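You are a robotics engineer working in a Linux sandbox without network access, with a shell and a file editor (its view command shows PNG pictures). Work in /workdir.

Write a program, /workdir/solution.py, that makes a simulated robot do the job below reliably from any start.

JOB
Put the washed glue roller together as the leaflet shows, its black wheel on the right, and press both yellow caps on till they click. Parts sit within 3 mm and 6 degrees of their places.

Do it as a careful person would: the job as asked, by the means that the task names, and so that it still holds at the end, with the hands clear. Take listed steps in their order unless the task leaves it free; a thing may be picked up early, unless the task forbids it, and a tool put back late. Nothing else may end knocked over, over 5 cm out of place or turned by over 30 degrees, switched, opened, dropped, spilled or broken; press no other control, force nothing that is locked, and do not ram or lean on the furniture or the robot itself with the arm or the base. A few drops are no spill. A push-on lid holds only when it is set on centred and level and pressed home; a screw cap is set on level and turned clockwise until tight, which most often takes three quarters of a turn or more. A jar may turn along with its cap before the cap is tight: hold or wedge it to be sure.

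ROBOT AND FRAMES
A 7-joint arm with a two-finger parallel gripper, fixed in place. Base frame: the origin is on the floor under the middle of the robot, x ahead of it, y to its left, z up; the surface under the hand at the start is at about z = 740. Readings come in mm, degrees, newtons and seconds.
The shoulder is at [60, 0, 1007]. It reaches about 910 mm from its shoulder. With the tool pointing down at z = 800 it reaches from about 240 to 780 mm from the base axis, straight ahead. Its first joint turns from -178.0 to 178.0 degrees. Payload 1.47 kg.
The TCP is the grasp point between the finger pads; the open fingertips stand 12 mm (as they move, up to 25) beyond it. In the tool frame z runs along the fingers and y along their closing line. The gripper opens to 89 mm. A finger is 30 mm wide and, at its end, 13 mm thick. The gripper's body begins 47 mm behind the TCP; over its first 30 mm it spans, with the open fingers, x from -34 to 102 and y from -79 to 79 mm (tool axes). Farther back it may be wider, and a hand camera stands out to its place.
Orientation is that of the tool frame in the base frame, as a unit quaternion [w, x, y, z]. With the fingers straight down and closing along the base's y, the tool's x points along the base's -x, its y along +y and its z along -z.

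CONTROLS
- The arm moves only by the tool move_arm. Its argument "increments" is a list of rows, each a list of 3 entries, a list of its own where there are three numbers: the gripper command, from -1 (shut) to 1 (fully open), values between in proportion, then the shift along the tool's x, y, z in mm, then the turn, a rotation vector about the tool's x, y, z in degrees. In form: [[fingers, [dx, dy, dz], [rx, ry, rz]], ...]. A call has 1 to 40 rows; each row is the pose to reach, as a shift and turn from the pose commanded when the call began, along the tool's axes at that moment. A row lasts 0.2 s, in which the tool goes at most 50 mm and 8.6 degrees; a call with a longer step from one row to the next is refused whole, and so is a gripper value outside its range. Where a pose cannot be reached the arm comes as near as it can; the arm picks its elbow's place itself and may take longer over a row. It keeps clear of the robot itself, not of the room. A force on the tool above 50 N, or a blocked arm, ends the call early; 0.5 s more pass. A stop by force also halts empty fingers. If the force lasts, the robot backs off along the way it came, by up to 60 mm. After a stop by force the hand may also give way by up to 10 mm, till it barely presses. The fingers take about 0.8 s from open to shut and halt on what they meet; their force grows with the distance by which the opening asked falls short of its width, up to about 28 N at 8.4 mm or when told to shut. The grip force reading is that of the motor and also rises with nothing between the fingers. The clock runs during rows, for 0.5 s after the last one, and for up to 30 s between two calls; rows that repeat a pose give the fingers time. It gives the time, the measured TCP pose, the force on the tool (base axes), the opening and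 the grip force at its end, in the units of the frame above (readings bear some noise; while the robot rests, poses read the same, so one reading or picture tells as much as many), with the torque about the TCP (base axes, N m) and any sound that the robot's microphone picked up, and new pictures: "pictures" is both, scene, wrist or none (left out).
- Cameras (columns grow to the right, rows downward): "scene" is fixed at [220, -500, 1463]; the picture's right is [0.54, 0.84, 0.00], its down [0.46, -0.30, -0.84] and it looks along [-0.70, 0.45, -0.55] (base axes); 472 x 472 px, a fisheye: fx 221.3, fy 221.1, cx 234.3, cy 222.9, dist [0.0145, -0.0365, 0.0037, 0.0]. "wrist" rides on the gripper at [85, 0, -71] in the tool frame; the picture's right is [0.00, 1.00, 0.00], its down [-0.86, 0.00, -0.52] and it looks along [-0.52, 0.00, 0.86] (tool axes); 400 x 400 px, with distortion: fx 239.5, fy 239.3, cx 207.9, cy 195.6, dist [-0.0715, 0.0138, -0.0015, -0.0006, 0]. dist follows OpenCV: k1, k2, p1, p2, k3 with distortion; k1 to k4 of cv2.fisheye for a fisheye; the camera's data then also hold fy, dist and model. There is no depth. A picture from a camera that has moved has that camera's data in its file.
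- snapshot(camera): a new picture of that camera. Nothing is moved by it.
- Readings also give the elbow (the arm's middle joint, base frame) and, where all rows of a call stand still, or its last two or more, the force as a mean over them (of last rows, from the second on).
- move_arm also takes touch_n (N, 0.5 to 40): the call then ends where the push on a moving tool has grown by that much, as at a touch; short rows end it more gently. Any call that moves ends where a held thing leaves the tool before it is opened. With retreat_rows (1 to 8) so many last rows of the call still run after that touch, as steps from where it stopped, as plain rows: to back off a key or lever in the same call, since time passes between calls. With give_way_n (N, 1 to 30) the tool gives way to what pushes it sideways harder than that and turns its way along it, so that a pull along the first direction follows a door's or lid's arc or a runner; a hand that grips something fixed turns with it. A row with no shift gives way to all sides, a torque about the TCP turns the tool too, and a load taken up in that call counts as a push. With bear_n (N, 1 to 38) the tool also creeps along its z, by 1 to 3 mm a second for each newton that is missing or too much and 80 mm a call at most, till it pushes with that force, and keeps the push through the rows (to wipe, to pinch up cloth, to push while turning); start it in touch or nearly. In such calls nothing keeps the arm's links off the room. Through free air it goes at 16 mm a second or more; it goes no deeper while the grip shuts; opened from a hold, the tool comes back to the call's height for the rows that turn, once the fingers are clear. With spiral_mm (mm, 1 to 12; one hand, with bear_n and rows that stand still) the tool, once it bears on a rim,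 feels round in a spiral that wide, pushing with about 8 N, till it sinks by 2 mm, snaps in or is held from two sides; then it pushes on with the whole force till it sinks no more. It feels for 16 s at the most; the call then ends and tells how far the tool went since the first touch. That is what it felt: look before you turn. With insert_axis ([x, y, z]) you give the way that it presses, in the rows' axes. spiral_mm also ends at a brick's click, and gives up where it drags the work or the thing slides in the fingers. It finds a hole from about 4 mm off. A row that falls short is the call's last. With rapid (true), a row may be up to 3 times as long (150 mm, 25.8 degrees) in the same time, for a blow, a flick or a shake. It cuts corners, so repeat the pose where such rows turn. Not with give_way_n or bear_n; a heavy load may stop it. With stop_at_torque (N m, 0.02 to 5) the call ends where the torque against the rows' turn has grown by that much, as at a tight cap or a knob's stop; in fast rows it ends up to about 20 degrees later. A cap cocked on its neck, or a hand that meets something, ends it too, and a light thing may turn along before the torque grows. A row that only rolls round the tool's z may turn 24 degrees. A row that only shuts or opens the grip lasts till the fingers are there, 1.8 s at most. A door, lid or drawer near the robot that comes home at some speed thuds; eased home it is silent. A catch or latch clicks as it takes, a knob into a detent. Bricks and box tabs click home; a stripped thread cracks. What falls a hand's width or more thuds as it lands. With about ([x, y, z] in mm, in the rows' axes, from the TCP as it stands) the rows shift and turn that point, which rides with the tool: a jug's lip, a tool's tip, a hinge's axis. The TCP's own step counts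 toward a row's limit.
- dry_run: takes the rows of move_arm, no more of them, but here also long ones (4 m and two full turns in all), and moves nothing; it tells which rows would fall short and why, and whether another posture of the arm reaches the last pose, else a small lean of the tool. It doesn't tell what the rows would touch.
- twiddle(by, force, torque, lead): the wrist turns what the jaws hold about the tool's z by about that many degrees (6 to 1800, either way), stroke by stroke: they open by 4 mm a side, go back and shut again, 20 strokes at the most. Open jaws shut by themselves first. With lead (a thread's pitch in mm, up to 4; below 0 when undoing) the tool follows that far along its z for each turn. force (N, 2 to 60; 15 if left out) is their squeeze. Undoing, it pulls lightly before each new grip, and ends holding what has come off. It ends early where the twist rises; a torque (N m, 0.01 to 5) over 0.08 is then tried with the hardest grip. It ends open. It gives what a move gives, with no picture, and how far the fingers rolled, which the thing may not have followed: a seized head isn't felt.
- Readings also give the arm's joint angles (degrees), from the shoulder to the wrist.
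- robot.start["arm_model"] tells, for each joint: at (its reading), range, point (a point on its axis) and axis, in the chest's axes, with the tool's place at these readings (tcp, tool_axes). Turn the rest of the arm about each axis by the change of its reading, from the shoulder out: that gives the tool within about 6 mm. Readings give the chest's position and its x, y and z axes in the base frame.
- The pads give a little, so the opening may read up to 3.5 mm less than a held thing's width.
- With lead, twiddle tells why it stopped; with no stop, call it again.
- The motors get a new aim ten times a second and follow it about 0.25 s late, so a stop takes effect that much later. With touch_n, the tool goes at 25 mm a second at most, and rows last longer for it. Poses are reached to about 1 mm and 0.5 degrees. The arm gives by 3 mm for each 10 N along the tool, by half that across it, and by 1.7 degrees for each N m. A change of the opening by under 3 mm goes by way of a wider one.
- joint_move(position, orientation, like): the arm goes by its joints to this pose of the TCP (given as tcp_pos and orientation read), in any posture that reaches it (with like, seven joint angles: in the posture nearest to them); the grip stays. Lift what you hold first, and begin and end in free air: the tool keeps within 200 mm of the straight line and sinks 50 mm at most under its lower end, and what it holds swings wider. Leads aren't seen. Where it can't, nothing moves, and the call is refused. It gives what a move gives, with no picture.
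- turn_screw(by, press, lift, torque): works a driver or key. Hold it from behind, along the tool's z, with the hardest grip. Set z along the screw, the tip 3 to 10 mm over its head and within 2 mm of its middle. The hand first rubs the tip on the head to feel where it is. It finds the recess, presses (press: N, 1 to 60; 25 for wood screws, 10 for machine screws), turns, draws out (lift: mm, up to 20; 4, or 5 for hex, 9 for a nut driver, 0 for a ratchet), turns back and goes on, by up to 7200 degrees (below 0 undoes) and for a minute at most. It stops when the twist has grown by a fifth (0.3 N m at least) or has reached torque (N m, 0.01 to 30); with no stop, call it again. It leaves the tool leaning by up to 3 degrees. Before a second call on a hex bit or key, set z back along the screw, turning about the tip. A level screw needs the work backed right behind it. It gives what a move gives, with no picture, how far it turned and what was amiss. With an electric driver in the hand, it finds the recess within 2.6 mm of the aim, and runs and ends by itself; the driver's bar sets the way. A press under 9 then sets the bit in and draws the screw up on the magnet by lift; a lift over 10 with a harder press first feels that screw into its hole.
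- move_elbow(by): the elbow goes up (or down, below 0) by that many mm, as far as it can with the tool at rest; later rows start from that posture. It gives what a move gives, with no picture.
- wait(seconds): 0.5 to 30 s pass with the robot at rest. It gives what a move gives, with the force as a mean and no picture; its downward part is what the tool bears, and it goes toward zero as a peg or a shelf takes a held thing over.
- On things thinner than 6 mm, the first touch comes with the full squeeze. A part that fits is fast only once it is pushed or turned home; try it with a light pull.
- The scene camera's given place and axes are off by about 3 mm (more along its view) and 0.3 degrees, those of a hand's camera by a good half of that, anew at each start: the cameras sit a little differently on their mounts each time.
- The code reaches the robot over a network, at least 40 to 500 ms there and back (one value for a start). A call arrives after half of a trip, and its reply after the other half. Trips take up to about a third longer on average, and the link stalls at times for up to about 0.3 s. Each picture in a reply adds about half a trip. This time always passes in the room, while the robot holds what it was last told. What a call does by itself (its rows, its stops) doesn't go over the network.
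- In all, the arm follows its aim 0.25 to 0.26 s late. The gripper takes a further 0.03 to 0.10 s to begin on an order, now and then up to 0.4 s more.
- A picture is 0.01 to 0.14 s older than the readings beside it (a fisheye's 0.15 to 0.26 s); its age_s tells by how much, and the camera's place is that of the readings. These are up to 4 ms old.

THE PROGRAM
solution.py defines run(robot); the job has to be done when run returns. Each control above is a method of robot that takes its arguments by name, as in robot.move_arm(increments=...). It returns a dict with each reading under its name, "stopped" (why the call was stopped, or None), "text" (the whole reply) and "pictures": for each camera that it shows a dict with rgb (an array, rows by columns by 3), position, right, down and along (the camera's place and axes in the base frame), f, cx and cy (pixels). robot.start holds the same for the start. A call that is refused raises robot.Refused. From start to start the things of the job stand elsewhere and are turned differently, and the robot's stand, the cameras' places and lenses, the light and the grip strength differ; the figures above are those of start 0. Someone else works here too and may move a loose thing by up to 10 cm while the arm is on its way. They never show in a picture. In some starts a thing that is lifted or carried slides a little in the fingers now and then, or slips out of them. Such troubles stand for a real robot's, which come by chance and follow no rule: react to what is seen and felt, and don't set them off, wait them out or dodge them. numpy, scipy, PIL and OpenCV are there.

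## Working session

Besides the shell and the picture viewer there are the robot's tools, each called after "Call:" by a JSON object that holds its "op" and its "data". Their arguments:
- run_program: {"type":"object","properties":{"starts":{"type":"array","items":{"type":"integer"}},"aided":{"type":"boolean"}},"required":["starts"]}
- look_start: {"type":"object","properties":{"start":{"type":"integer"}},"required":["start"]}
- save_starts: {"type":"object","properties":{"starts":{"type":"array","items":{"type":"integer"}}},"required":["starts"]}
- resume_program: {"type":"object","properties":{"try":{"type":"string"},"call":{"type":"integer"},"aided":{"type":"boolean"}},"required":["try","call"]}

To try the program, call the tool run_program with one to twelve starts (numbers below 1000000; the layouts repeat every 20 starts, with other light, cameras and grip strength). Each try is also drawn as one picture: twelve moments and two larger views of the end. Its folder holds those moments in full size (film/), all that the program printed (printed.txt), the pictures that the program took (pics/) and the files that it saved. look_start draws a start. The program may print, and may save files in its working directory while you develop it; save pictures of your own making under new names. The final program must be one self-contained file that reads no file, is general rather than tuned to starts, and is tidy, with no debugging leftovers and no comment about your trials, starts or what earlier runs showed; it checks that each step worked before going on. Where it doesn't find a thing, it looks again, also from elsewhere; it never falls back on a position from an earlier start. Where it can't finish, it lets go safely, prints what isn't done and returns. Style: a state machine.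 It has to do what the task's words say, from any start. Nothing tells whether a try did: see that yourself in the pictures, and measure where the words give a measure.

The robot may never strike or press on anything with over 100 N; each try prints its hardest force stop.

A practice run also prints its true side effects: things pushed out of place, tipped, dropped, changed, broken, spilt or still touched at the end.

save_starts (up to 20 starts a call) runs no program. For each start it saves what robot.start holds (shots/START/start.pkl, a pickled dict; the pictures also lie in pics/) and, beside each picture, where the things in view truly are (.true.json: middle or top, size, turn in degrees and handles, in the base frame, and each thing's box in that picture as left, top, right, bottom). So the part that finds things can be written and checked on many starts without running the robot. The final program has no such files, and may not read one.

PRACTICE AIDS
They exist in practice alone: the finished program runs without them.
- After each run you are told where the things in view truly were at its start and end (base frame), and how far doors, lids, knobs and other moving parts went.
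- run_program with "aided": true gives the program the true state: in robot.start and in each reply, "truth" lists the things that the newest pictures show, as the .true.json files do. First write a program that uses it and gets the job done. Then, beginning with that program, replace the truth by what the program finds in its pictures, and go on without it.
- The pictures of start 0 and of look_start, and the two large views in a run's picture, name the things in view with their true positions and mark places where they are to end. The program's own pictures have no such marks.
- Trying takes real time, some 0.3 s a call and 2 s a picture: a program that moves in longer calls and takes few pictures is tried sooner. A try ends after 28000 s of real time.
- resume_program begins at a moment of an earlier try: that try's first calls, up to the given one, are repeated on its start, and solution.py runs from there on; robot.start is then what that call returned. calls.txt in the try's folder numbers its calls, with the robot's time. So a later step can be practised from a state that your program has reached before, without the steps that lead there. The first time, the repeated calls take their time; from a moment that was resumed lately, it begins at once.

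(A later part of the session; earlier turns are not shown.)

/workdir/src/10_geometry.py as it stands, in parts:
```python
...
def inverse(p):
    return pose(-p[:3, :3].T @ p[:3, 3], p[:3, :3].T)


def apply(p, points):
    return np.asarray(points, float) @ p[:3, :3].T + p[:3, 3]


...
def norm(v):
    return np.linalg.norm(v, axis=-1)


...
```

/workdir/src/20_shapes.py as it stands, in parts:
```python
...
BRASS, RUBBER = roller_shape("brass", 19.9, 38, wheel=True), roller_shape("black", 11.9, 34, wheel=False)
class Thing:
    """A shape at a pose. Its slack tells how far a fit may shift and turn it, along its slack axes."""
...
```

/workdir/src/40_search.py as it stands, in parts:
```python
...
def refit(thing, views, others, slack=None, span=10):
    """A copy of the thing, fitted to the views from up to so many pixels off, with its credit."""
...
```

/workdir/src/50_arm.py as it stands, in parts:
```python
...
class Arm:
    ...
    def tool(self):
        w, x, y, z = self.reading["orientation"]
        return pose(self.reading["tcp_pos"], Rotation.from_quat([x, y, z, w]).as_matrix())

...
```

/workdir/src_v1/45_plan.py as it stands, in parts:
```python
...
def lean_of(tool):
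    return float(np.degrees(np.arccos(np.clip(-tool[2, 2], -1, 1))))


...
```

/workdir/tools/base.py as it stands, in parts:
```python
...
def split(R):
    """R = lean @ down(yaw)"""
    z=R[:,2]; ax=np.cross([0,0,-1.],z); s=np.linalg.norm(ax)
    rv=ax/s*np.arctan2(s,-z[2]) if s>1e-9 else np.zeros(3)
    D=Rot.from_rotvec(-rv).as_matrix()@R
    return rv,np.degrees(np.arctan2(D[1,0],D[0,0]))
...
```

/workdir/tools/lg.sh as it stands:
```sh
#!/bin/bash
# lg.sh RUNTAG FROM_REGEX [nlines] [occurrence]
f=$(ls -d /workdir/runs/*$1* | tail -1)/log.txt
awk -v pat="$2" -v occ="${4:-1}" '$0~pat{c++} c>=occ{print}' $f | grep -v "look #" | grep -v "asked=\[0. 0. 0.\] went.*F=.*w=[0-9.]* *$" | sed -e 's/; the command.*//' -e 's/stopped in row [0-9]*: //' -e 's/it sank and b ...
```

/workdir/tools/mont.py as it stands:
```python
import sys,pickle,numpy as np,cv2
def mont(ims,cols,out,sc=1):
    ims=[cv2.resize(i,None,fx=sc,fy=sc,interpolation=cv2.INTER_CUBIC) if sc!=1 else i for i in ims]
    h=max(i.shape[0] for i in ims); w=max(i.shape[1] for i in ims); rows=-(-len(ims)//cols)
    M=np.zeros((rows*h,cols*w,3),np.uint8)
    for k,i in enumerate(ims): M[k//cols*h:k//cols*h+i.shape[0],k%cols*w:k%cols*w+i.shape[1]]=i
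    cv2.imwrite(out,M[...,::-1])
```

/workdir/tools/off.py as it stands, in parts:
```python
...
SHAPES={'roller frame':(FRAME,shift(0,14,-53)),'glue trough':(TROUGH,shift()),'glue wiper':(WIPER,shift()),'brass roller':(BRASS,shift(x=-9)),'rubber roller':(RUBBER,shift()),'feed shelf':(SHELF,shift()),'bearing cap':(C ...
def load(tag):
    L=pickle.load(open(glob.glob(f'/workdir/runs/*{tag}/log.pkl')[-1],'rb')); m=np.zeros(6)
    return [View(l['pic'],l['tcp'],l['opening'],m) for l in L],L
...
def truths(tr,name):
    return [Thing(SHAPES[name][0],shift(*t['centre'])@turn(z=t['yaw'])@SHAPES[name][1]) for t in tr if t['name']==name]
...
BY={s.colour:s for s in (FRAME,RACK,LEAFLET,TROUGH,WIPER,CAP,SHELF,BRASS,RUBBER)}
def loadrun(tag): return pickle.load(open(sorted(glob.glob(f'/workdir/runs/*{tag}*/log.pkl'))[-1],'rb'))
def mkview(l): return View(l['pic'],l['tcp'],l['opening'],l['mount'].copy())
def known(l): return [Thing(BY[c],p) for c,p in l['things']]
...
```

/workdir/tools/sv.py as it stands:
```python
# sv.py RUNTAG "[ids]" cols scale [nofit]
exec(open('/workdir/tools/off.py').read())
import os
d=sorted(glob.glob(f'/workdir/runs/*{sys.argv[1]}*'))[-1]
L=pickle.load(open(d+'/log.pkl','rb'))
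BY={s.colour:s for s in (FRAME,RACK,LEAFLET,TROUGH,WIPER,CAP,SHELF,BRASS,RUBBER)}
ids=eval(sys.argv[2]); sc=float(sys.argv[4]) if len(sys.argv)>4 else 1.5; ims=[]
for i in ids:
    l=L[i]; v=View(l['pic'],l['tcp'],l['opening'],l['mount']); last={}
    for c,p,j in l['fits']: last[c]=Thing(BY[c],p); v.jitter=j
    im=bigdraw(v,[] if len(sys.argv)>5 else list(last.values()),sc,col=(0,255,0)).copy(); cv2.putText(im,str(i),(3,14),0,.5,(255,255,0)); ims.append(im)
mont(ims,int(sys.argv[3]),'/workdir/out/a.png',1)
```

```bash
cd /workdir; for d in runs/015* runs/018* runs/019*; do echo "$d: $(grep -B3 'slipped' $d/log.txt | grep -o 'mv t=.*' | sed 's/F=.*lift/lift/' | grep 'left the\|w=0' | tr '\n' ';' | cut -c1-400)"; grep '^==\|^!!' $d/log.txt | grep -B1 '^!!' | grep -v '^--' | sed -e 's/ cpu.*//' -e 's/Trouble//' | paste - - | cut -c1-110; done
```

```text
runs/015_start4: 
== carry [trough] t=90.7	!!  ('the frame is not where it was')
== carry [trough] t=111.0	!!  ('the frame is not where it was')
== insert [trough] t=132.3	!!  ('it did not go in')
== carry [trough] t=137.5	!!  ('the frame is not where it was')
runs/015_start5: mv t=84.6 {'touch_n': 12} asked=[-0. -0. 45.] went=[-0.3  1.7 37.3] lift=26.0  stopped in row 5: the held thing left the tool; the commanded pose is now the measured one;mv t=143.6 {} asked=[ 18.4 -13.5  -4.6] went=[ 16.3 -13.6  -5.6] lift=142.8  stopped in row 7: the held thing left the tool; the commanded pose is now the measured one;
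== pick [trough] t=67.5	!!  ('it slipped out of the fingers')
== pick [trough] t=96.6	!!  ('it is not where it was')
== set_down [trough] t=138.3	!!  ('it slipped out of the fingers')
== check [brass roller] t=328.9	!!  ('it does not sit in its place')
== pick [brass roller] t=397.3	!!  ('the fingers did not close on it')
== pick [brass roller] t=503.1	!!  ('the fingers did not close on it')
== pick [brass roller] t=608.0	!!  ('the fingers did not close on it')
runs/015_start7: 
== check [brass roller] t=267.0	!!  ('it does not sit in its place')
== pick [brass roller] t=335.9	!!  ('the fingers did not close on it')
== pick [brass roller] t=441.7	!!  ('the fingers did not close on it')
== pick [brass roller] t=546.5	!!  ('the fingers did not close on it')
runs/015_start9: 
== insert [wiper] t=177.2	!!  ('it did not go in')
== insert [wiper] t=201.1	!!  ('it did not go in')
== insert [wiper] t=220.1	!!  ('it did not go in')
== insert [wiper] t=244.1	!!  ('it did not go in')
== give_up [wiper] t=250.8	!!  ('there is no clear way')
runs/018_start4: 
runs/018_start5: 
== insert [rubber roller] t=427.6	!!  ('it did not go in')
== insert [rubber roller] t=444.9	!!  ('it did not go in')
runs/018_start7: 
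runs/018_start9: 
== carry [brass roller] t=303.7	!!  ('it slipped out of the fingers')
runs/019_start0: 
== insert [wiper] t=182.2	!!  ('it did not go in')
runs/019_start1: mv t=240.1 {'give_way_n': 3, 'touch_n': 20} asked=[-0.  0. 45.] went=[ 0.2  0.3 28. ] lift=-19.6  stopped in row 8: the held thing left the tool; the commanded pose is now the measured one;
== pick [wiper] t=207.2	!!  ('it slipped out of the fingers')
== pick [wiper] t=253.1	!!  ('it slipped out of the fingers')
== recover [wiper] t=288.0	!!  ('the hand met something on its way')
== pick [wiper] t=302.0	!!  ('the fingers did not close on it')
== pick [wiper] t=351.4	!!  ('the fingers did not close on it')
== pick [right cap] t=736.6	!!  ('it is not where it was')
runs/019_start10: 
== insert [brass roller] t=227.6	!!  ('it did not go in')
runs/019_start11: 
== pick [right cap] t=343.0	!!  ('the fingers did not close on it')
== pick [right cap] t=376.4	!!  ('the fingers did not close on it')
== pick [right cap] t=409.7	!!  ('the fingers did not close on it')
== pick [right cap] t=442.5	!!  ('the fingers did not close on it')
== pick [right cap] t=476.4	!!  ('the fingers did not close on it')
runs/019_start14: 
== insert [wiper] t=161.6	!!  ('it did not go in')
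== insert [rubber roller] t=319.1	!!  ('it did not go in')
== insert [rubber roller] t=334.2	!!  ('it did not go in')
== insert [rubber roller] t=347.9	!!  ('it did not go in')
== insert [rubber roller] t=411.1	!!  ('it did not go in')
== pick [left cap] t=518.9	!!  ('it is not where it was')
runs/019_start6: mv t=85.1 {} asked=[ 0.   0.  89.4] went=[-0.9  2.3 89.5] lift=122.5  stopped in row 4: the held thing left the tool; the commanded pose is now the measured one;mv t=208.1 {} asked=[82.2 88.9  0.2] went=[81.2 89.7  0.5] lift=156.4  stopped in row 13: the held thing left the tool; the commanded pose is now the measured on;
== carry [trough] t=82.6	!!  ('it slipped out of the fingers')
== pick [trough] t=94.0	!!  ('it is not where it was')
== insert [trough] t=146.8	!!  ('the frame is not where it was')
== insert [trough] t=197.5	!!  ('the frame is not where it was')
== find_frame [trough] t=199.6	!!  ('it slipped out of the fingers')
== pick [trough] t=252.8	!!  ('the fingers did not close on it')
```

```bash
cd /workdir; tools/lg.sh 019_start14 "== pick .wiper" 32; echo ......; tools/lg.sh 019_start14 "== pick .rubber" 95
```

```text
== pick [wiper] t=138.3 cpu=36
 fit blue [24] moved=[0.5 0. -0.5 -0. -0. 0.2] sup=1.00/152 cr=0.90 cl=0.64
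 mv t=148.7 {touch_n: 5} asked=[0.3 -0.2 -47.9] went=[-0.1 0.2 -45.2] F=[0.1, 0.0, -0.3] w=51.9 
 fit blue [25] moved=[0.2 -1.4 -0.7 0. -0. -0.2] sup=0.96/152 cr=0.85 cl=0.66
 mv t=151.3 {touch_n: 5} asked=[0.6 -1.5 -25.2] went=[1.1 -2.2 -26.8] F=[0.6, -0.1, -0.4] w=51.9 
 mv t=155.8 {give_way_n: 3, touch_n: 20} asked=[0. 0. 45.] went=[0.5 -0.1 45.4] F=[-1.2, 0.6, -0.2] w=31.9 lift=4.6 
 fit blue [26] moved=[0.2 0.2 0.2 -0.3 0.1 0.1] sup=0.98/151 cr=0.89 cl=0.63
 fit blue [26] moved=[0.2 0.3 0.3 -0.5 0.1 0.1] sup=0.98/151 cr=0.89 cl=0.64
== carry [wiper] t=155.8 cpu=37
== insert [wiper] t=161.6 cpu=38
 fit blue [27] moved=[1. 1.1 -1.6 0.2 -0. 0.7] sup=0.42/155 cr=0.39 cl=0.25
 fit blue [27] moved=[0.3 0.3 -5.2 -0.6 -0.1 -0.2] sup=0.90/155 cr=0.82 cl=0.56
 HOLD [0.1 0.4 -5.2 -0.6 -0.1 -0.2] cl=0.56
 fit red [27] moved=[0. -0.7 0.3 0. 0. 0.1] sup=0.92/543 cr=0.87 cl=0.54
 mv t=164.0 {touch_n: 8} asked=[-0.3 -2.7 -12.7] went=[0.7 -3.7 -11.9] F=[0.7, 0.4, 0.5] w=31.9 lift=62.8 
 fit blue [28] moved=[0. -0. -0.1 -0.2 -0. -0.] sup=0.86/155 cr=0.78 cl=0.55
 fit blue [28] moved=[0.1 -0. -0.1 -0.2 -0. -0.1] sup=0.86/155 cr=0.78 cl=0.56
 fit red [28] moved=[1.1 -1.1 -0.2 0. 0. 0.1] sup=0.85/549 cr=0.80 cl=0.50
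 mv t=167.0 {touch_n: 3} asked=[0. 0. -12.] went=[1.2 0.6 -7.6] F=[-1.2, -0.3, 0.6] w=31.9 lift=55.2 TOUCH
!! Trouble(it did not go in)
== recover [wiper] t=167.0 cpu=39
 mv t=168.9 {give_way_n: 3, touch_n: 20} asked=[0. 0. 23.1] went=[-0.9 0.8 23.7] F=[0.0, 0.1, 0.2] w=31.9 lift=78.9 
== carry [wiper] t=168.9 cpu=39
== insert [wiper] t=171.0 cpu=39
 fit blue [29] moved=[0. -0. -0.1 -0.1 -0. -0.] sup=0.87/155 cr=0.79 cl=0.56
 fit blue [29] moved=[0. -0.1 -0.2 0.2 -0. -0.1] sup=0.93/155 cr=0.85 cl=0.57
 fit red [29] moved=[0.4 -1. -0.1 0. 0. 0.2] sup=0.91/539 cr=0.86 cl=0.54
 mv t=173.6 {touch_n: 8} asked=[-2.8 -1.2 -16.5] went=[-4.7 -0.9 -16.] F=[0.1, 0.7, -0.9] w=31.9 lift=62.8 
 fit blue [30] moved=[0.1 -0. -0.1 -0.2 -0. -0.1] sup=0.85/155 cr=0.78 cl=0.54
 fit blue [30] moved=[0. -0. -0.1 -0.1 -0. -0.] sup=0.87/155 cr=0.79 cl=0.54
 fit red [30] moved=[-0.1 -0.6 0.1 0. 0. 0.1] sup=0.88/553 cr=0.83 cl=0.51
 mv t=175.7 {touch_n: 8} asked=[0.6 0.2 -0.9] went=[0.8 1.2 -1.4] F=[0.2, -0.7, -0.3] w=31.9 lift=61.4 
......
== pick [rubber roller] t=287.1 cpu=60
 fit black [50] moved=[-0.3 -0.3 -0.2 0. -0. 0.1] sup=0.82/191 cr=0.68 cl=0.46
 mv t=302.2 {touch_n: 5} asked=[0.7 0.3 -46.9] went=[1.2 0.9 -44.5] F=[0.5, 0.4, -0.3] w=43.2 
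 fit black [51] moved=[0.6 -0.1 -0.4 0. 0. 0.] sup=0.82/187 cr=0.69 cl=0.40
 mv t=304.6 {touch_n: 5} asked=[0.1 -0.7 -24.5] went=[-0.7 -1.8 -23.2] F=[-0.7, 0.6, 0.4] w=43.2 
 mv t=309.1 {give_way_n: 3, touch_n: 20} asked=[0. 0. 45.] went=[0. -1.5 46.] F=[-0.6, -0.3, -1.3] w=23.9 lift=-7.5 
 fit black [52] moved=[-0.2 0.1 -0.2 -0. -0.2 -0.2] sup=0.73/128 cr=0.69 cl=0.40
 fit black [52] moved=[-1.3 1.2 -1.5 0. 0.7 -0.2] sup=0.81/119 cr=0.76 cl=0.44
== carry [rubber roller] t=309.1 cpu=61
== insert [rubber roller] t=319.1 cpu=61
 fit black [53] moved=[0.3 -0.1 -0.2 0. -0.1 0.] sup=0.61/128 cr=0.45 cl=0.28
 fit black [53] moved=[-1.1 0.7 -1. 0. -3.5 0.1] sup=0.77/133 cr=0.68 cl=0.38
 HOLD [1.3 0. -1. 0. -3.5 0.1] cl=0.38
 fit red [53] moved=[-0.2 -0.2 -0.8 0. 0. -0.] sup=0.90/341 cr=0.83 cl=0.45
 mv t=321.9 {touch_n: 8} asked=[-0. 0.9 -24.2] went=[-2. 1.6 -22.5] F=[0.2, 0.0, -1.3] w=23.9 lift=26.2 
 fit black [54] moved=[0. 0. 0.1 -0. 0.2 -0.] sup=0.80/131 cr=0.69 cl=0.38
 fit black [54] moved=[0.5 -0.3 -0.3 -0. 0.8 -0.1] sup=0.73/131 cr=0.63 cl=0.37
 fit red [54] moved=[-0.2 -0.4 -0.1 0. 0.1 -0.1] sup=0.87/322 cr=0.80 cl=0.43
 mv t=324.1 {touch_n: 8} asked=[1.6 -0.1 -0.2] went=[2.1 -0.5 -0.4] F=[0.4, -0.6, -1.7] w=23.9 lift=25.7 
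 fit black [55] moved=[-0. 0. 0.1 -0. 0.2 -0.] sup=0.82/131 cr=0.71 cl=0.39
 fit black [55] moved=[-0.1 0. 0.3 -0. 0.2 -0.] sup=0.82/131 cr=0.74 cl=0.39
 fit red [55] moved=[-0.5 0.4 -0.1 0. 0.1 0.1] sup=0.87/321 cr=0.80 cl=0.43
 mv t=326.2 {touch_n: 8} asked=[-0.7 0.6 -0.5] went=[0.9 -0.1 0.2] F=[0.1, 1.2, -1.1] w=23.9 lift=25.6 
 fit black [56] moved=[-0. 0. 0.2 -0. 0.2 -0.] sup=0.82/131 cr=0.73 cl=0.39
 fit black [56] moved=[-0. 0. 0.3 -0. 0.3 -0.] sup=0.81/131 cr=0.71 cl=0.39
 fit red [56] moved=[0.3 0.7 -0.4 -0. 0.1 0.1] sup=0.90/317 cr=0.83 cl=0.46
 mv t=328.4 {touch_n: 3} asked=[0. 0. -12.] went=[0.1 0.3 -2.8] F=[-0.2, -0.2, -1.1] w=23.9 lift=23.0 TOUCH
 mv t=329.9 {touch_n: 6, give_way_n: 2} asked=[0. 0. -6.] went=[-0.3 0.9 -0.7] F=[-0.5, -0.4, -0.5] w=23.9 lift=22.6 TOUCH
!! Trouble(it did not go in)
== recover [rubber roller] t=329.9 cpu=65
 mv t=332.0 {give_way_n: 3, touch_n: 20} asked=[0. 0. 27.4] went=[-0.4 -0.8 27.8] F=[0.0, -0.8, -1.0] w=23.9 lift=50.4 
== carry [rubber roller] t=332.0 cpu=65
== insert [rubber roller] t=334.2 cpu=65
 fit black [57] moved=[0.1 -0. -0. -0. 0.1 -0.] sup=0.74/131 cr=0.65 cl=0.38
 fit black [57] moved=[1.8 -1.1 -1.8 -0. 1.8 -0.2] sup=0.76/127 cr=0.71 cl=0.42
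 fit red [57] moved=[0.8 0.3 0.5 -0. 0. 0.1] sup=0.85/348 cr=0.78 cl=0.43
 mv t=337.0 {touch_n: 8} asked=[-0.6 -0.3 -24.4] went=[-0.4 0.8 -25.5] F=[-0.5, -0.9, -0.2] w=23.9 lift=24.9 
 fit black [58] moved=[0. -0. 0.2 -0. 0.2 0.] sup=0.78/131 cr=0.68 cl=0.38
 fit black [58] moved=[1.9 -1.2 -0.8 -0. 0.9 -0.1] sup=0.83/123 cr=0.73 cl=0.41
 fit red [58] moved=[0.4 -0.2 -0. 0. 0. 0.1] sup=0.91/328 cr=0.83 cl=0.45
 mv t=338.9 {touch_n: 8} asked=[-1.3 -0.6 1.5] went=[-0.1 -2.1 0.8] F=[-0.1, 0.5, -0.4] w=23.9 lift=25.7 
 fit black [59] moved=[-0. 0. 0.1 -0. 0.2 -0.] sup=0.82/131 cr=0.71 cl=0.39
 fit black [59] moved=[0.1 -0.1 0.1 -0. 0.5 -0.] sup=0.82/131 cr=0.71 cl=0.39
 fit red [59] moved=[0.7 -0. -0.1 0. 0.1 0.1] sup=0.89/316 cr=0.82 cl=0.45
 mv t=341.5 {touch_n: 3} asked=[0. 0. -12.] went=[-0.6 -0.5 -3.7] F=[0.8, 0.8, -0.6] w=23.9 lift=22.1 TOUCH
 mv t=343.5 {touch_n: 6, give_way_n: 2} asked=[0. 0. -6.] went=[0.3 2.3 -2.5] F=[-0.4, 2.0, 2.5] w=23.9 lift=20.5 
!! Trouble(it did not go in)
== recover [rubber roller] t=343.5 cpu=67
 mv t=345.8 {give_way_n: 3, touch_n: 20} asked=[0. -0. 30.4] went=[-0.9 -2.2 27.8] F=[0.0, 0.0, -1.0] w=23.9 lift=47.0 
== carry [rubber roller] t=345.8 cpu=67
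== insert [rubber roller] t=347.9 cpu=67
 fit black [60] moved=[0.1 -0. -0. -0. 0.1 0.] sup=0.74/131 cr=0.68 cl=0.39
 fit black [60] moved=[1.8 -1.1 -1.7 -0. 1.9 -0.1] sup=0.77/127 cr=0.72 cl=0.42
 fit red [60] moved=[1. -0.1 -0.3 0. 0. -0.] sup=0.88/353 cr=0.82 cl=0.43
 mv t=350.6 {touch_n: 8} asked=[0.6 0.2 -24.4] went=[1.6 -0.1 -25.7] F=[0.4, -1.1, -0.4] w=23.9 lift=23.4 
 fit black [61] moved=[-0. 0. 0.2 -0. 0.2 -0.] sup=0.81/131 cr=0.70 cl=0.38
 fit black [61] moved=[0. 0. 0.3 -0. 0.4 -0.] sup=0.80/131 cr=0.70 cl=0.38
 fit red [61] moved=[0.2 0.6 -1.2 0. 0. 0.1] sup=0.89/320 cr=0.82 cl=0.45
 mv t=352.4 {touch_n: 8} asked=[-0.3 0.5 1.1] went=[-1.1 1.1 2.6] F=[0.1, -0.4, -1.8] w=23.9 lift=26.0 
 fit black [62] moved=[-0. 0. 0.2 -0. 0.2 -0.] sup=0.81/131 cr=0.72 cl=0.39
 fit black [62] moved=[1.9 -1.2 -0.8 -0. 1. -0.1] sup=0.83/123 cr=0.75 cl=0.42
 fit red [62] moved=[1.1 0.4 -0.3 0. 0.1 0.1] sup=0.89/323 cr=0.82 cl=0.46
 mv t=354.4 {touch_n: 8} asked=[0.5 -0.9 -0.6] went=[0.1 -0.6 -0.7] F=[-1.0, 0.1, -1.0] w=23.9 lift=25.5 
 fit black [63] moved=[-0. 0. 0.2 -0. 0.2 0.] sup=0.82/131 cr=0.75 cl=0.40
 fit black [63] moved=[-0.1 0. 0.3 -0. 0.3 -0.] sup=0.83/131 cr=0.76 cl=0.40
 fit red [63] moved=[0.7 0.6 0.1 0. 0.1 0.] sup=0.90/316 cr=0.83 cl=0.45
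 mv t=357.1 {touch_n: 3} asked=[0. 0. -12.] went=[-0.4 1.3 -4.] F=[-0.4, 0.4, 0.3] w=23.9 lift=21.8 TOUCH
 mv t=358.8 {touch_n: 6, give_way_n: 2} asked=[0. 0. -6.] went=[-1.4 -1.2 -2.1] F=[0.2, 0.3, 0.3] w=23.9 lift=20.2 TOUCH
!! Trouble(it did not go in)
== recover [rubber roller] t=358.8 cpu=69
 mv t=361.1 {give_way_n: 3, touch_n: 20} asked=[-0. -0. 30.7] went=[0.5 0.8 30.6] F=[0.7, 0.0, -1.3] w=23.9 lift=50.6 
== put_aside [rubber roller] t=361.1 cpu=69
== set_down [rubber roller] t=361.1 cpu=70
 fit black [64] moved=[-0.1 -0. -0.3 -0. -0.1 -0.1] sup=0.77/133 cr=0.54 cl=0.41
 fit black [64] moved=[-2.6 -1.5 -1.5 -0. 1.1 -0.1] sup=0.79/123 cr=0.55 cl=0.47
 mv t=370.7 {touch_n: 4} asked=[3.4 1.3 -14.8] went=[6.3 2.3 -15.7] F=[-0.2, 0.2, -1.1] w=23.9 lift=9.0 
 mv t=372.9 {touch_n: 3} asked=[0. 0. -15.] went=[0.5 -1.1 -7.1] F=[-1.0, 0.2, 0.4] w=23.9 lift=1.9 TOUCH
 mv t=377.0 {give_way_n: 3, touch_n: 20} asked=[-0. 0. 40.] went=[-0.7 0.4 40.5] F=[-0.8, 0.7, 0.8] w=28.8 
== locate [rubber roller] t=377.0 cpu=70
 fit black [65, 66] moved=[-0.2 -0.5 -0.1 0. 0. -0.1] sup=0.77/397 cr=0.55 cl=0.43
 fit black [65, 66] moved=[0.6 -0.6 -2.1 -0. -0.9 0.4] sup=0.79/398 cr=0.55 cl=0.45
== choose_grasp [rubber roller] t=385.9 cpu=72
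 plan w=23.8+20 lean=0/0 drop=0 cost=0.9 staging=False at=[205. 601. 769.]
== pick [rubber roller] t=385.9 cpu=72
 fit black [67] moved=[1.8 -0.8 -0.3 -0. -0. -0.] sup=0.79/197 cr=0.50 cl=0.45
 mv t=398.4 {touch_n: 5} asked=[2. -0.6 -47.7] went=[2. -0.4 -47.2] F=[0.2, 0.8, 0.0] w=43.8 
 fit black [68] moved=[-0.3 1.3 -0.4 -0. -0. -0.1] sup=0.81/189 cr=0.44 cl=0.44
 mv t=401.0 {touch_n: 5} asked=[-1.9 0.9 -22.9] went=[-3.5 2.7 -21.6] F=[0.3, 1.4, 0.3] w=43.8 
 mv t=405.3 {give_way_n: 3, touch_n: 20} asked=[-0. 0. 45.] went=[0.6 -1.7 45.2] F=[0.8, -0.6, -1.9] w=23.5 lift=-29.6 
 fit black [69] moved=[0.3 -0.1 -0.6 -0. -0. 0.] sup=0.79/130 cr=0.74 cl=0.42
 fit black [69] moved=[-1.1 -0.9 -2.2 0. 1.8 0.] sup=0.79/118 cr=0.74 cl=0.46
== carry [rubber roller] t=405.3 cpu=73
== insert [rubber roller] t=411.1 cpu=74
 fit black [70] moved=[0.5 -0.3 -0.6 0. 0.2 -0.] sup=0.73/129 cr=0.63 cl=0.40
 fit black [70] moved=[-1.7 1.2 -2.4 0. 1.8 0.] sup=0.87/119 cr=0.76 cl=0.45
```

```bash
cd /workdir; for d in runs/018* runs/019*; do echo "$d"; awk '/^== /{s=$2" "$3} /HOLD/{print "   ",s,$0}' $d/log.txt | sed 's/  */ /g'; done; python3 tools/sv.py 019_start14 "[52,53,54,56]" 2 2.2
```

```text
runs/018_start4
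 pick [brass HOLD [ 0.4 0. 3.3 -0. 0.7 -0. ] cl=0.29
 carry [brass HOLD [-0.5 -0. -1.7 0. -1.2 -0.1] cl=0.30
 carry [rubber HOLD [ 0.3 0.1 2.2 0. -0.3 -0.2] cl=0.32
 carry [right HOLD [ 0. 0.2 1.3 1. -0. -0.1] cl=0.49
 carry [left HOLD [-0.1 0.7 1. -2.7 0. 0.2] cl=0.51
runs/018_start5
 carry [wiper] HOLD [-0.2 0.4 -5.2 -0.8 0.1 -0.1] cl=0.58
 pick [brass HOLD [0.9 0.2 1.2 0. 1. 0.1] cl=0.28
 carry [brass HOLD [-0.8 -0.4 -4.7 -0. -1.6 0.2] cl=0.24
 pick [rubber HOLD [-1. -0.3 -1.1 0. 0.4 0.1] cl=0.56
 carry [rubber HOLD [ 0.2 0.1 4.2 0. 5.3 -0.5] cl=0.27
 carry [rubber HOLD [-1.2 0.2 1.6 -0. 1.1 -0. ] cl=0.36
 carry [rubber HOLD [-0.4 0.1 1.1 -0. 1.2 -0. ] cl=0.33
 carry [rubber HOLD [ 1.3 -0.3 -4.2 -0. -4.2 0.3] cl=0.41
 carry [rubber HOLD [-2.8 0.2 3.1 0. 1.3 -0.2] cl=0.34
 carry [rubber HOLD [-3.1 -0.1 2.1 -0. 0.3 0.1] cl=0.39
 carry [rubber HOLD [ 0.3 0.3 -1.9 0. -2.1 -0.3] cl=0.40
 carry [rubber HOLD [-1.9 0. 2.2 -0. 1. 0.2] cl=0.35
 carry [rubber HOLD [-2.3 -0.2 1.1 -0. -0.4 0. ] cl=0.40
 carry [rubber HOLD [ 7.2 -0.3 -8. 0. -3.9 0.1] cl=0.38
 carry [rubber HOLD [ 3. -0. 2.7 -0. 5.8 -0.5] cl=0.28
 carry [rubber HOLD [-1. 0.2 1.7 -0. 1.4 0.1] cl=0.36
 carry [rubber HOLD [ 1.2 0.3 -1.5 0. -1.2 -0.3] cl=0.39
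 pick [right HOLD [ 0.3 -1. 0.2 -4.9 -0. 0.5] cl=0.44
 carry [right HOLD [ 0.1 0.2 -0.2 3.2 -0. 0.1] cl=0.59
 carry [right HOLD [-0. 0.9 -0.9 1.7 -0. -0.1] cl=0.49
 carry [right HOLD [-0.1 -1.1 1. -1.2 0. -0.2] cl=0.52
 pick [left HOLD [ 0.4 1.7 -6.4 0.7 -0. 0.6] cl=0.61
 carry [left HOLD [-0. -0.9 -0.8 -0.8 0. -0.1] cl=0.57
 pick [shelf] HOLD [ 1.5 0.4 -0.4 -0. 0.3 0.1] cl=0.50
runs/018_start7
 carry [brass HOLD [-0.3 0.1 1.9 -0. 0.2 -0. ] cl=0.25
 carry [rubber HOLD [-2. 0.3 0.6 0. -0.8 -0.2] cl=0.46
 carry [rubber HOLD [ 0.7 0.1 0.6 -0. 1.8 -0. ] cl=0.38
 pick [left HOLD [ 0. 0.6 0.7 3.7 0. -0.1] cl=0.42
 carry [left HOLD [-0.1 -0.6 -1.1 -3.6 -0. 0.2] cl=0.56
runs/018_start9
 pick [trough] HOLD [ 0.8 0.2 -1.5 -0. 0.7 0.1] cl=0.31
 carry [trough] HOLD [ 0.5 -0.5 -2.9 0.1 -0.7 -0. ] cl=0.40
 pick [wiper] HOLD [ 0.4 -0.8 -2.1 -1.3 -0.3 -0.3] cl=0.59
 pick [brass HOLD [-1.3 0.2 0.9 -0. -0.1 -0. ] cl=0.40
 pick [rubber HOLD [-1.1 -0.1 1.4 -0. -1. 0. ] cl=0.36
 carry [rubber HOLD [ 1.6 0. -0.3 -0. 0.4 -0. ] cl=0.39
 carry [rubber HOLD [-0.7 -0.1 1.9 0. 0.1 0. ] cl=0.28
 pick [right HOLD [ 0.1 1.5 0.4 3.5 0. -0. ] cl=0.47
 carry [right HOLD [-0. -0.7 -1.5 -3.4 0. 0.1] cl=0.34
 carry [right HOLD [-0. 1.1 0.8 0.8 -0. -0. ] cl=0.37
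 pick [left HOLD [ 0.1 1.1 2.9 2.7 -0. -0.2] cl=0.50
 carry [left HOLD [ 0.1 -0.7 -0.8 -2.8 -0. -0.1] cl=0.37
runs/019_start0
runs/019_start1
 pick [wiper] HOLD [ 0.1 -0.7 3.2 4.4 0.1 0.4] cl=0.67
runs/019_start10
 insert [right HOLD [-0. 2.3 1.2 4.8 0.1 0.1] cl=0.41
 pick [left HOLD [ 0.1 -1.1 0.6 3.4 0. -0.1] cl=0.52
runs/019_start11
 insert [brass HOLD [ 1. 0.1 2.8 -0. -0. -0.2] cl=0.28
 pick [right HOLD [ 0.3 0. -2.7 -0.1 2.1 0.1] cl=0.28
 set_down [right HOLD [-2. 0. -3.3 0. 10.4 0.1] cl=0.30
runs/019_start14
 insert [wiper] HOLD [ 0.1 0.4 -5.2 -0.6 -0.1 -0.2] cl=0.56
 insert [rubber HOLD [ 1.3 0. -1. 0. -3.5 0.1] cl=0.38
 pick [right HOLD [ 0.1 2.4 0. -5.1 0. 0. ] cl=0.40
 insert [right HOLD [-0. -0.6 0.9 5.1 -0. -0.1] cl=0.55
 insert [left HOLD [-0.1 0.1 -3.7 3.4 -0. -0.1] cl=0.46
runs/019_start6
 insert [trough] HOLD [-0.3 -0.1 -5.1 0. 3.3 0. ] cl=0.30
```

View /workdir/out/a.png

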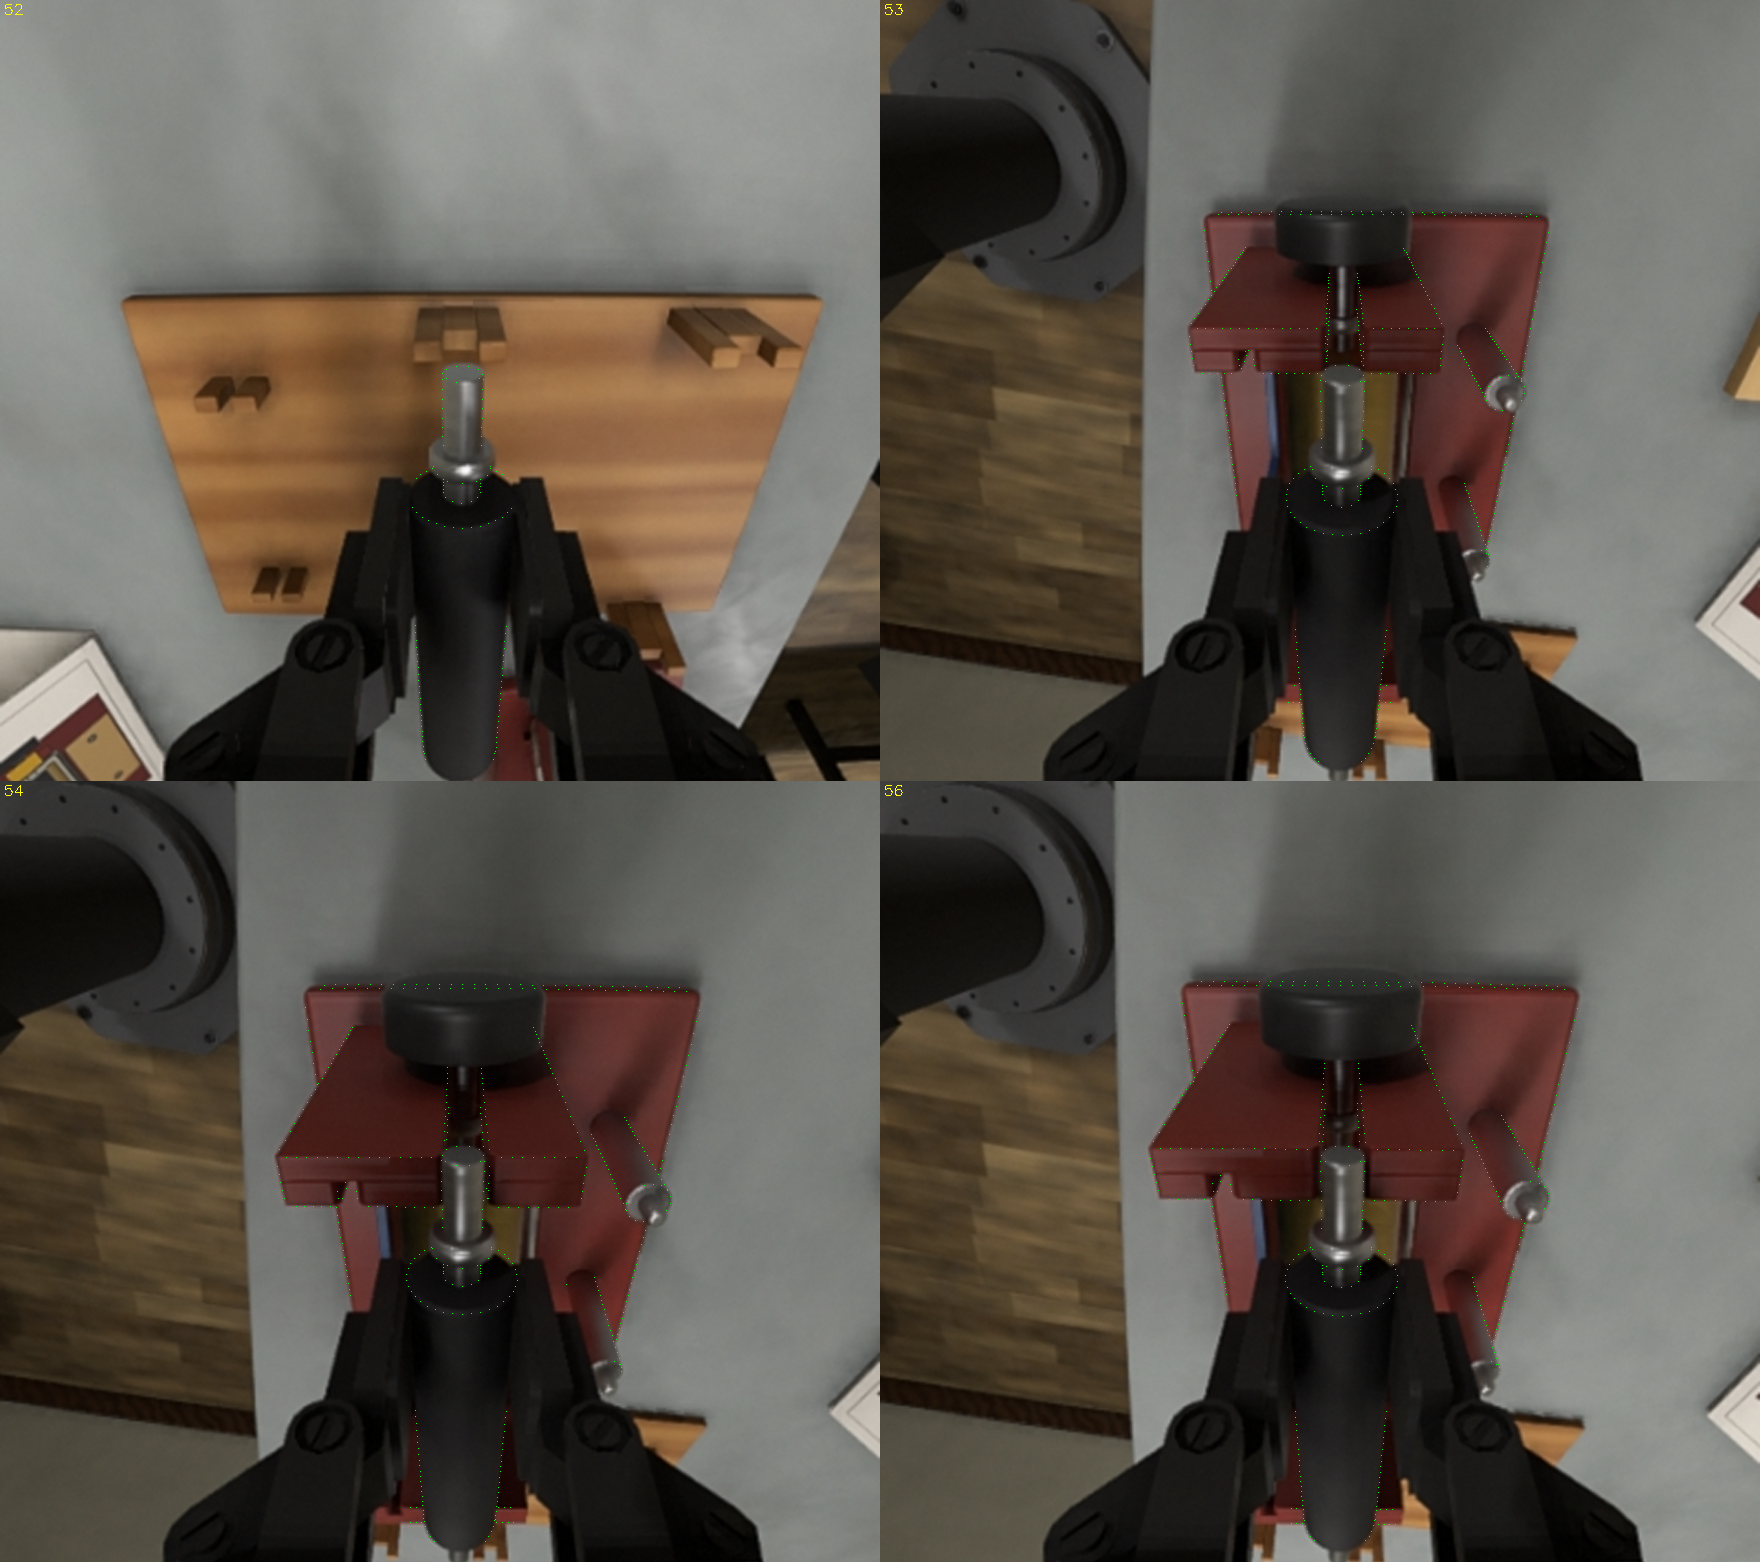

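```bash
cd /workdir; cat > tools/t16.py <<'E'
exec(open('/workdir/tools/off.py').read())
L=loadrun(sys.argv[1]); name=sys.argv[2]
for i in eval(sys.argv[3]):
    l=L[i]; v=mkview(l); tr=[t for t in l['truth'] if t['name']==name]
    fr=[t for t in l['truth'] if t['name']=='roller frame'] or fr
    F=truths(fr,'roller frame')[0].pose
    if not tr: print(i,'no truth'); continue
    t=tr[0]; c=np.array(t['centre'])
    est=v.tool@l['hold'] if l['hold'] is not None else [p for col,p,j in l['fits'] if col==SHAPES[name][0].colour][-1]
    fits=[p for col,p,j in l['fits'] if col=='red']
    print(i,'true in tool',apply(inverse(v.tool),c).round(1),'est',(inverse(v.tool)@est)[:3,3].round(1),'true in frame',apply(inverse(F),c).round(1),'est',(inverse(fits[-1])@est)[:3,3].round(1) if fits else '', 'lean',round(lean_of(v.tool),1),{k:t[k] for k in t if k not in('name','centre','box')})
E
python3 tools/t16.py 019_start14 "rubber roller" "list(range(50,64))+list(range(68,76))"
```

```text
50 true in tool [-35.7  -0.9  85.8] est [-35.7  -1.   85.9] true in frame [-222.   -37.1   34. ] est  lean 0.3 {'size': [164.0, 24.0, 24.0], 'yaw': -45.0, 'tilt': 9, 'foot_top_z': [760.0, 788.0]}
51 true in tool [-36.2   0.8  40.9] est [-35.6   0.4  41.4] true in frame [-222.   -37.1   34. ] est  lean 0.3 {'size': [164.0, 24.0, 24.0], 'yaw': -45.0, 'tilt': 9, 'foot_top_z': [760.0, 788.0]}
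52 true in tool [-38.3   0.6  17.5] est [-36.  -0.  17.] true in frame [-221.2  -36.6   79. ] est  lean 0.2 {'size': [164.0, 24.0, 24.0], 'yaw': -45.0, 'tilt': 11, 'foot_top_z': [805.0, 833.0]}
53 true in tool [-37.5   0.6  18.2] est [-36.2   0.1  17.2] true in frame [ -2.3   0.1 134. ] est [ -0.6   0.9 136.8] lean 0.4 {'size': [164.0, 24.0, 24.0], 'yaw': 146.0, 'tilt': 10, 'foot_top_z': [857.0, 891.0]}
54 true in tool [-38.1   0.7  18.8] est [-34.9   0.1  18.2] true in frame [ -2.3   0.1 113. ] est [  1.3   0.9 114.3] lean 3.8 {'size': [164.0, 24.0, 24.0], 'yaw': 146.0, 'tilt': 10, 'foot_top_z': [836.0, 869.0]}
55 true in tool [-38.1   0.6  18.9] est [-34.9   0.1  18.2] true in frame [ -4.  -1. 113.] est [ -1.1   0.2 114.5] lean 3.8 {'size': [164.0, 24.0, 24.0], 'yaw': 146.0, 'tilt': 10, 'foot_top_z': [837.0, 869.0]}
56 true in tool [-38.1  -0.6  18.7] est [-34.9   0.1  18.2] true in frame [ -4.  -1. 112.] est [ -0.5  -0.4 113.7] lean 3.3 {'size': [164.0, 24.0, 24.0], 'yaw': 146.0, 'tilt': 10, 'foot_top_z': [836.0, 867.0]}
57 true in tool [-37.    0.1  19.5] est [-34.9   0.1  18.2] true in frame [ -3.4  -1.8 137. ] est [ -0.3  -0.5 138.6] lean 3.8 {'size': [164.0, 24.0, 24.0], 'yaw': 146.0, 'tilt': 10, 'foot_top_z': [860.0, 893.0]}
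58 true in tool [-36.9   0.   19.6] est [-34.9   0.1  18.2] true in frame [ -3.4  -1.8 110. ] est [ -0.6  -1.2 112.2] lean 3.3 {'size': [164.0, 24.0, 24.0], 'yaw': 146.0, 'tilt': 10, 'foot_top_z': [835.0, 866.0]}
59 true in tool [-37.   -0.3  19. ] est [-34.9   0.1  18.2] true in frame [ -3.1  -0.4 112. ] est [ -0.1   0.2 113.8] lean 3.3 {'size': [164.0, 24.0, 24.0], 'yaw': 146.0, 'tilt': 10, 'foot_top_z': [836.0, 867.0]}
60 true in tool [-36.4  -0.5  18.4] est [-34.9   0.1  18.2] true in frame [ -2.3   0.1 137. ] est [  0.5   0.6 138.4] lean 3.4 {'size': [164.0, 24.0, 24.0], 'yaw': 146.0, 'tilt': 10, 'foot_top_z': [861.0, 892.0]}
61 true in tool [-37.3  -0.2  17.9] est [-34.9   0.1  18.2] true in frame [ -3.1  -0.4 111. ] est [ -0.5   0.4 112.7] lean 3.3 {'size': [164.0, 24.0, 24.0], 'yaw': 146.0, 'tilt': 10, 'foot_top_z': [835.0, 867.0]}
62 true in tool [-37.4  -0.5  18.5] est [-34.9   0.1  18.2] true in frame [ -2.6  -1.3 113. ] est [  0.9  -0.4 114.4] lean 3.4 {'size': [164.0, 24.0, 24.0], 'yaw': 146.0, 'tilt': 10, 'foot_top_z': [837.0, 868.0]}
63 true in tool [-37.5  -0.2  19.4] est [-34.9   0.1  18.2] true in frame [ -4.  -1. 112.] est [ -0.7   0.2 113.9] lean 3.7 {'size': [164.0, 24.0, 24.0], 'yaw': 146.0, 'tilt': 10, 'foot_top_z': [836.0, 868.0]}
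68 true in tool [-37.6  -1.4  39.3] est [-37.3  -1.3  39.8] true in frame [255.6 -92.5  12. ] est  lean 0.4 {'size': [164.0, 24.0, 24.0], 'yaw': 30.0, 'tilt': 9, 'foot_top_z': [738.0, 766.0]}
69 true in tool [-35.1  -0.1  17.3] est [-36.   0.  17.] true in frame [257.  -92.8  57. ] est  lean 0.4 {'size': [164.0, 24.0, 24.0], 'yaw': 30.0, 'tilt': 9, 'foot_top_z': [783.0, 811.0]}
70 true in tool [-35.2   0.6  17.7] est [-35.7   0.2  17.6] true in frame [ -0.3  -1.  137. ] est [ -0.2  -0.2 138.6] lean 0.4 {'size': [164.0, 24.0, 24.0], 'yaw': -34.0, 'tilt': 9, 'foot_top_z': [863.0, 892.0]}
71 true in tool [-35.8  -1.   17.8] est [-35.7   0.2  17.6] true in frame [  1.6  -2.1 112. ] est [  1.9  -0.6 113.3] lean 0.3 {'size': [164.0, 24.0, 24.0], 'yaw': -34.0, 'tilt': 9, 'foot_top_z': [838.0, 866.0]}
72 true in tool [-35.3   0.2  18. ] est [-35.7   0.2  17.6] true in frame [  0.2  -1.8 113. ] est [  0.7  -1.  114.2] lean 0.3 {'size': [164.0, 24.0, 24.0], 'yaw': -34.0, 'tilt': 9, 'foot_top_z': [839.0, 867.0]}
73 true in tool [-36.3  -0.2  18.3] est [-35.7   0.2  17.6] true in frame [  0.5  -0.4 113. ] est [  0.3   0.6 114.5] lean 0.2 {'size': [164.0, 24.0, 24.0], 'yaw': -34.0, 'tilt': 9, 'foot_top_z': [839.0, 867.0]}
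74 true in tool [-36.2  -0.6  17.2] est [-35.7   0.2  17.6] true in frame [ -0.9  -0.1 137. ] est [ -0.8   0.8 137.9] lean 0.4 {'size': [164.0, 24.0, 24.0], 'yaw': -34.0, 'tilt': 9, 'foot_top_z': [862.0, 891.0]}
75 true in tool [-34.7  -0.   17. ] est [-35.7   0.2  17.6] true in frame [  1.   -1.2 112. ] est [  1.5   0.1 113. ] lean 0.3 {'size': [164.0, 24.0, 24.0], 'yaw': -34.0, 'tilt': 9, 'foot_top_z': [838.0, 866.0]}
```

```bash
cd /workdir; cat > tools/t17.py <<'E'
# in-hand estimator benchmark
exec(open('/workdir/tools/off.py').read())
NAME={'grey':'glue trough','blue':'glue wiper','brass':'brass roller','black':'rubber roller','yellow':'bearing cap','beech':'feed shelf'}
cases=[]
for d in sorted(glob.glob('/workdir/runs/01[89]*')+glob.glob('/workdir/runs/02*')):
    if d.endswith('019_start6'): continue
    L=pickle.load(open(d+'/log.pkl','rb')); h0=None
    for i,l in enumerate(L):
        if l['hold'] is None: h0=None; continue
        if h0 is None: h0=l['hold']
        cols=[c for c,p,j in l['fits']]
        if 'red' not in cols or not l['truth'] or cols[0]=='red': continue
        sh=BY[cols[0]]; v=mkview(l)
        tr=[np.array(t['centre']) for t in l['truth'] if t['name']==NAME[cols[0]]]
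        fr=[t for t in l['truth'] if t['name']=='roller frame']
        if not tr or not fr: continue
        Fe=[p for c,p,j in l['fits'] if c=='red'][-1]
        c=min(tr,key=lambda c:norm(c-(v.tool@h0)[:3,3]))
        true=(c-np.array(fr[0]['centre']))@Fe[:3,:3]+(0,-14,53)
        cases.append((d[-12:],i,sh,l,h0,Fe,true))
pickle.dump([(a,b,s.colour,l,h,F,t) for a,b,s,l,h,F,t in cases],open('/workdir/out/inhand.pkl','wb')); print(len(cases))
E
cat > tools/t18.py <<'E'
exec(open('/workdir/tools/off.py').read())
C=pickle.load(open('/workdir/out/inhand.pkl','rb'))
V={'plan':None,'tight':((0.6,0.3,0.6,0.25,0.5,0.5),3),'mid':((1.5,0.3,1.5,0.25,1.5,0.6),7),'wide':((4,0.3,4,0.25,5,0.8),18)}
for col in sys.argv[1].split(','):
    E={k:[] for k in V}; tags=[]
    for a,i,c,l,h0,Fe,true in C:
        if c!=col: continue
        sh=BY[c]; v=mkview(l); oth=known(l); tags.append((a,i))
        for k,s in V.items():
            p=Thing(sh,v.tool@h0,slack_axes=v.tool[:3,:3])
            if s: p=refit(p,[v],oth,s[0],span=s[1])
            E[k].append(np.r_[apply(inverse(Fe)@p.pose,(9*(sh is BRASS),0,0))-true,p.clarity])
    print(col,len(tags))
    for k in V:
        e=np.array(E[k]); print('  %-6s'%k,'mean',e.mean(0),'rms',np.sqrt((e[:,:3]**2).mean(0)),'max',np.abs(e[:,:3]).max(0))
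    if len(sys.argv)>2:
        for n,t in enumerate(tags): print(t,*[E[k][n][[0,2,3]] for k in V])
E
export OMP_NUM_THREADS=1 OPENBLAS_NUM_THREADS=1; python3 tools/t17.py; python3 tools/t18.py black,brass,grey,blue,yellow,beech
```

```text
266
black 58
  plan   mean [0.54 0.59 0.88 0.  ] rms [1.31 0.73 1.63] max [2.65 1.58 3.55]
  tight  mean [0.57 0.67 0.75 0.33] rms [0.95 0.8  1.5 ] max [2.25 1.56 3.55]
  mid    mean [0.43 0.68 0.5  0.37] rms [0.78 0.81 0.91] max [2.13 1.55 2.21]
  wide   mean [0.86 0.65 1.3  0.38] rms [1.61 0.76 2.3 ] max [3.48 1.53 6.89]
brass 41
  plan   mean [-0.35  0.69 -1.    0.  ] rms [0.93 0.83 1.3 ] max [1.82 1.53 2.72]
  tight  mean [-0.13  0.71 -0.71  0.25] rms [0.61 0.83 0.98] max [1.65 1.44 2.02]
  mid    mean [ 0.09  0.51 -0.    0.28] rms [0.37 0.66 1.  ] max [1.05 1.3  2.25]
  wide   mean [0.16 0.47 0.15 0.28] rms [0.4  0.66 1.69] max [0.87 1.3  4.01]
grey 45
  plan   mean [0.13 0.48 1.03 0.  ] rms [1.   0.63 1.65] max [2.05 1.51 5.34]
  tight  mean [0.35 0.58 0.73 0.42] rms [0.85 0.72 1.43] max [1.75 1.35 5.25]
  mid    mean [0.38 0.53 0.4  0.43] rms [0.86 0.66 0.57] max [1.67 1.37 1.24]
  wide   mean [0.33 0.53 0.39 0.43] rms [0.91 0.66 0.56] max [2.08 1.38 1.22]
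blue 30
  plan   mean [0.15 0.87 1.25 0.  ] rms [0.37 1.27 2.69] max [0.75 2.66 5.23]
  tight  mean [0.11 0.56 1.01 0.49] rms [0.35 1.27 1.87] max [0.78 2.82 3.98]
  mid    mean [0.14 0.61 0.04 0.58] rms [0.34 0.95 0.36] max [0.7  1.98 0.74]
  wide   mean [ 0.13  0.65 -0.04  0.59] rms [0.33 0.96 0.34] max [0.71 2.28 0.63]
yellow 63
  plan   mean [ 0.17 -0.07  0.49  0.  ] rms [0.43 1.19 2.25] max [0.88 2.51 6.79]
  tight  mean [0.14 0.25 0.38 0.41] rms [0.44 0.89 2.16] max [0.91 2.04 6.8 ]
  mid    mean [0.14 0.41 0.27 0.46] rms [0.44 1.27 1.57] max [0.89 4.06 4.56]
  wide   mean [ 0.13  0.39 -0.22  0.49] rms [0.43 1.19 1.1 ] max [0.98 3.21 4.44]
beech 29
  plan   mean [ 0.29  0.46 -0.2   0.  ] rms [0.66 0.57 0.74] max [1.71 1.15 1.71]
  tight  mean [ 0.14  0.51 -0.1   0.59] rms [0.41 0.63 0.43] max [0.86 1.46 1.13]
  mid    mean [ 0.14  0.51 -0.09  0.59] rms [0.42 0.63 0.44] max [0.89 1.46 1.24]
  wide   mean [ 0.14  0.51 -0.09  0.59] rms [0.43 0.63 0.44] max [0.99 1.46 1.26]
```

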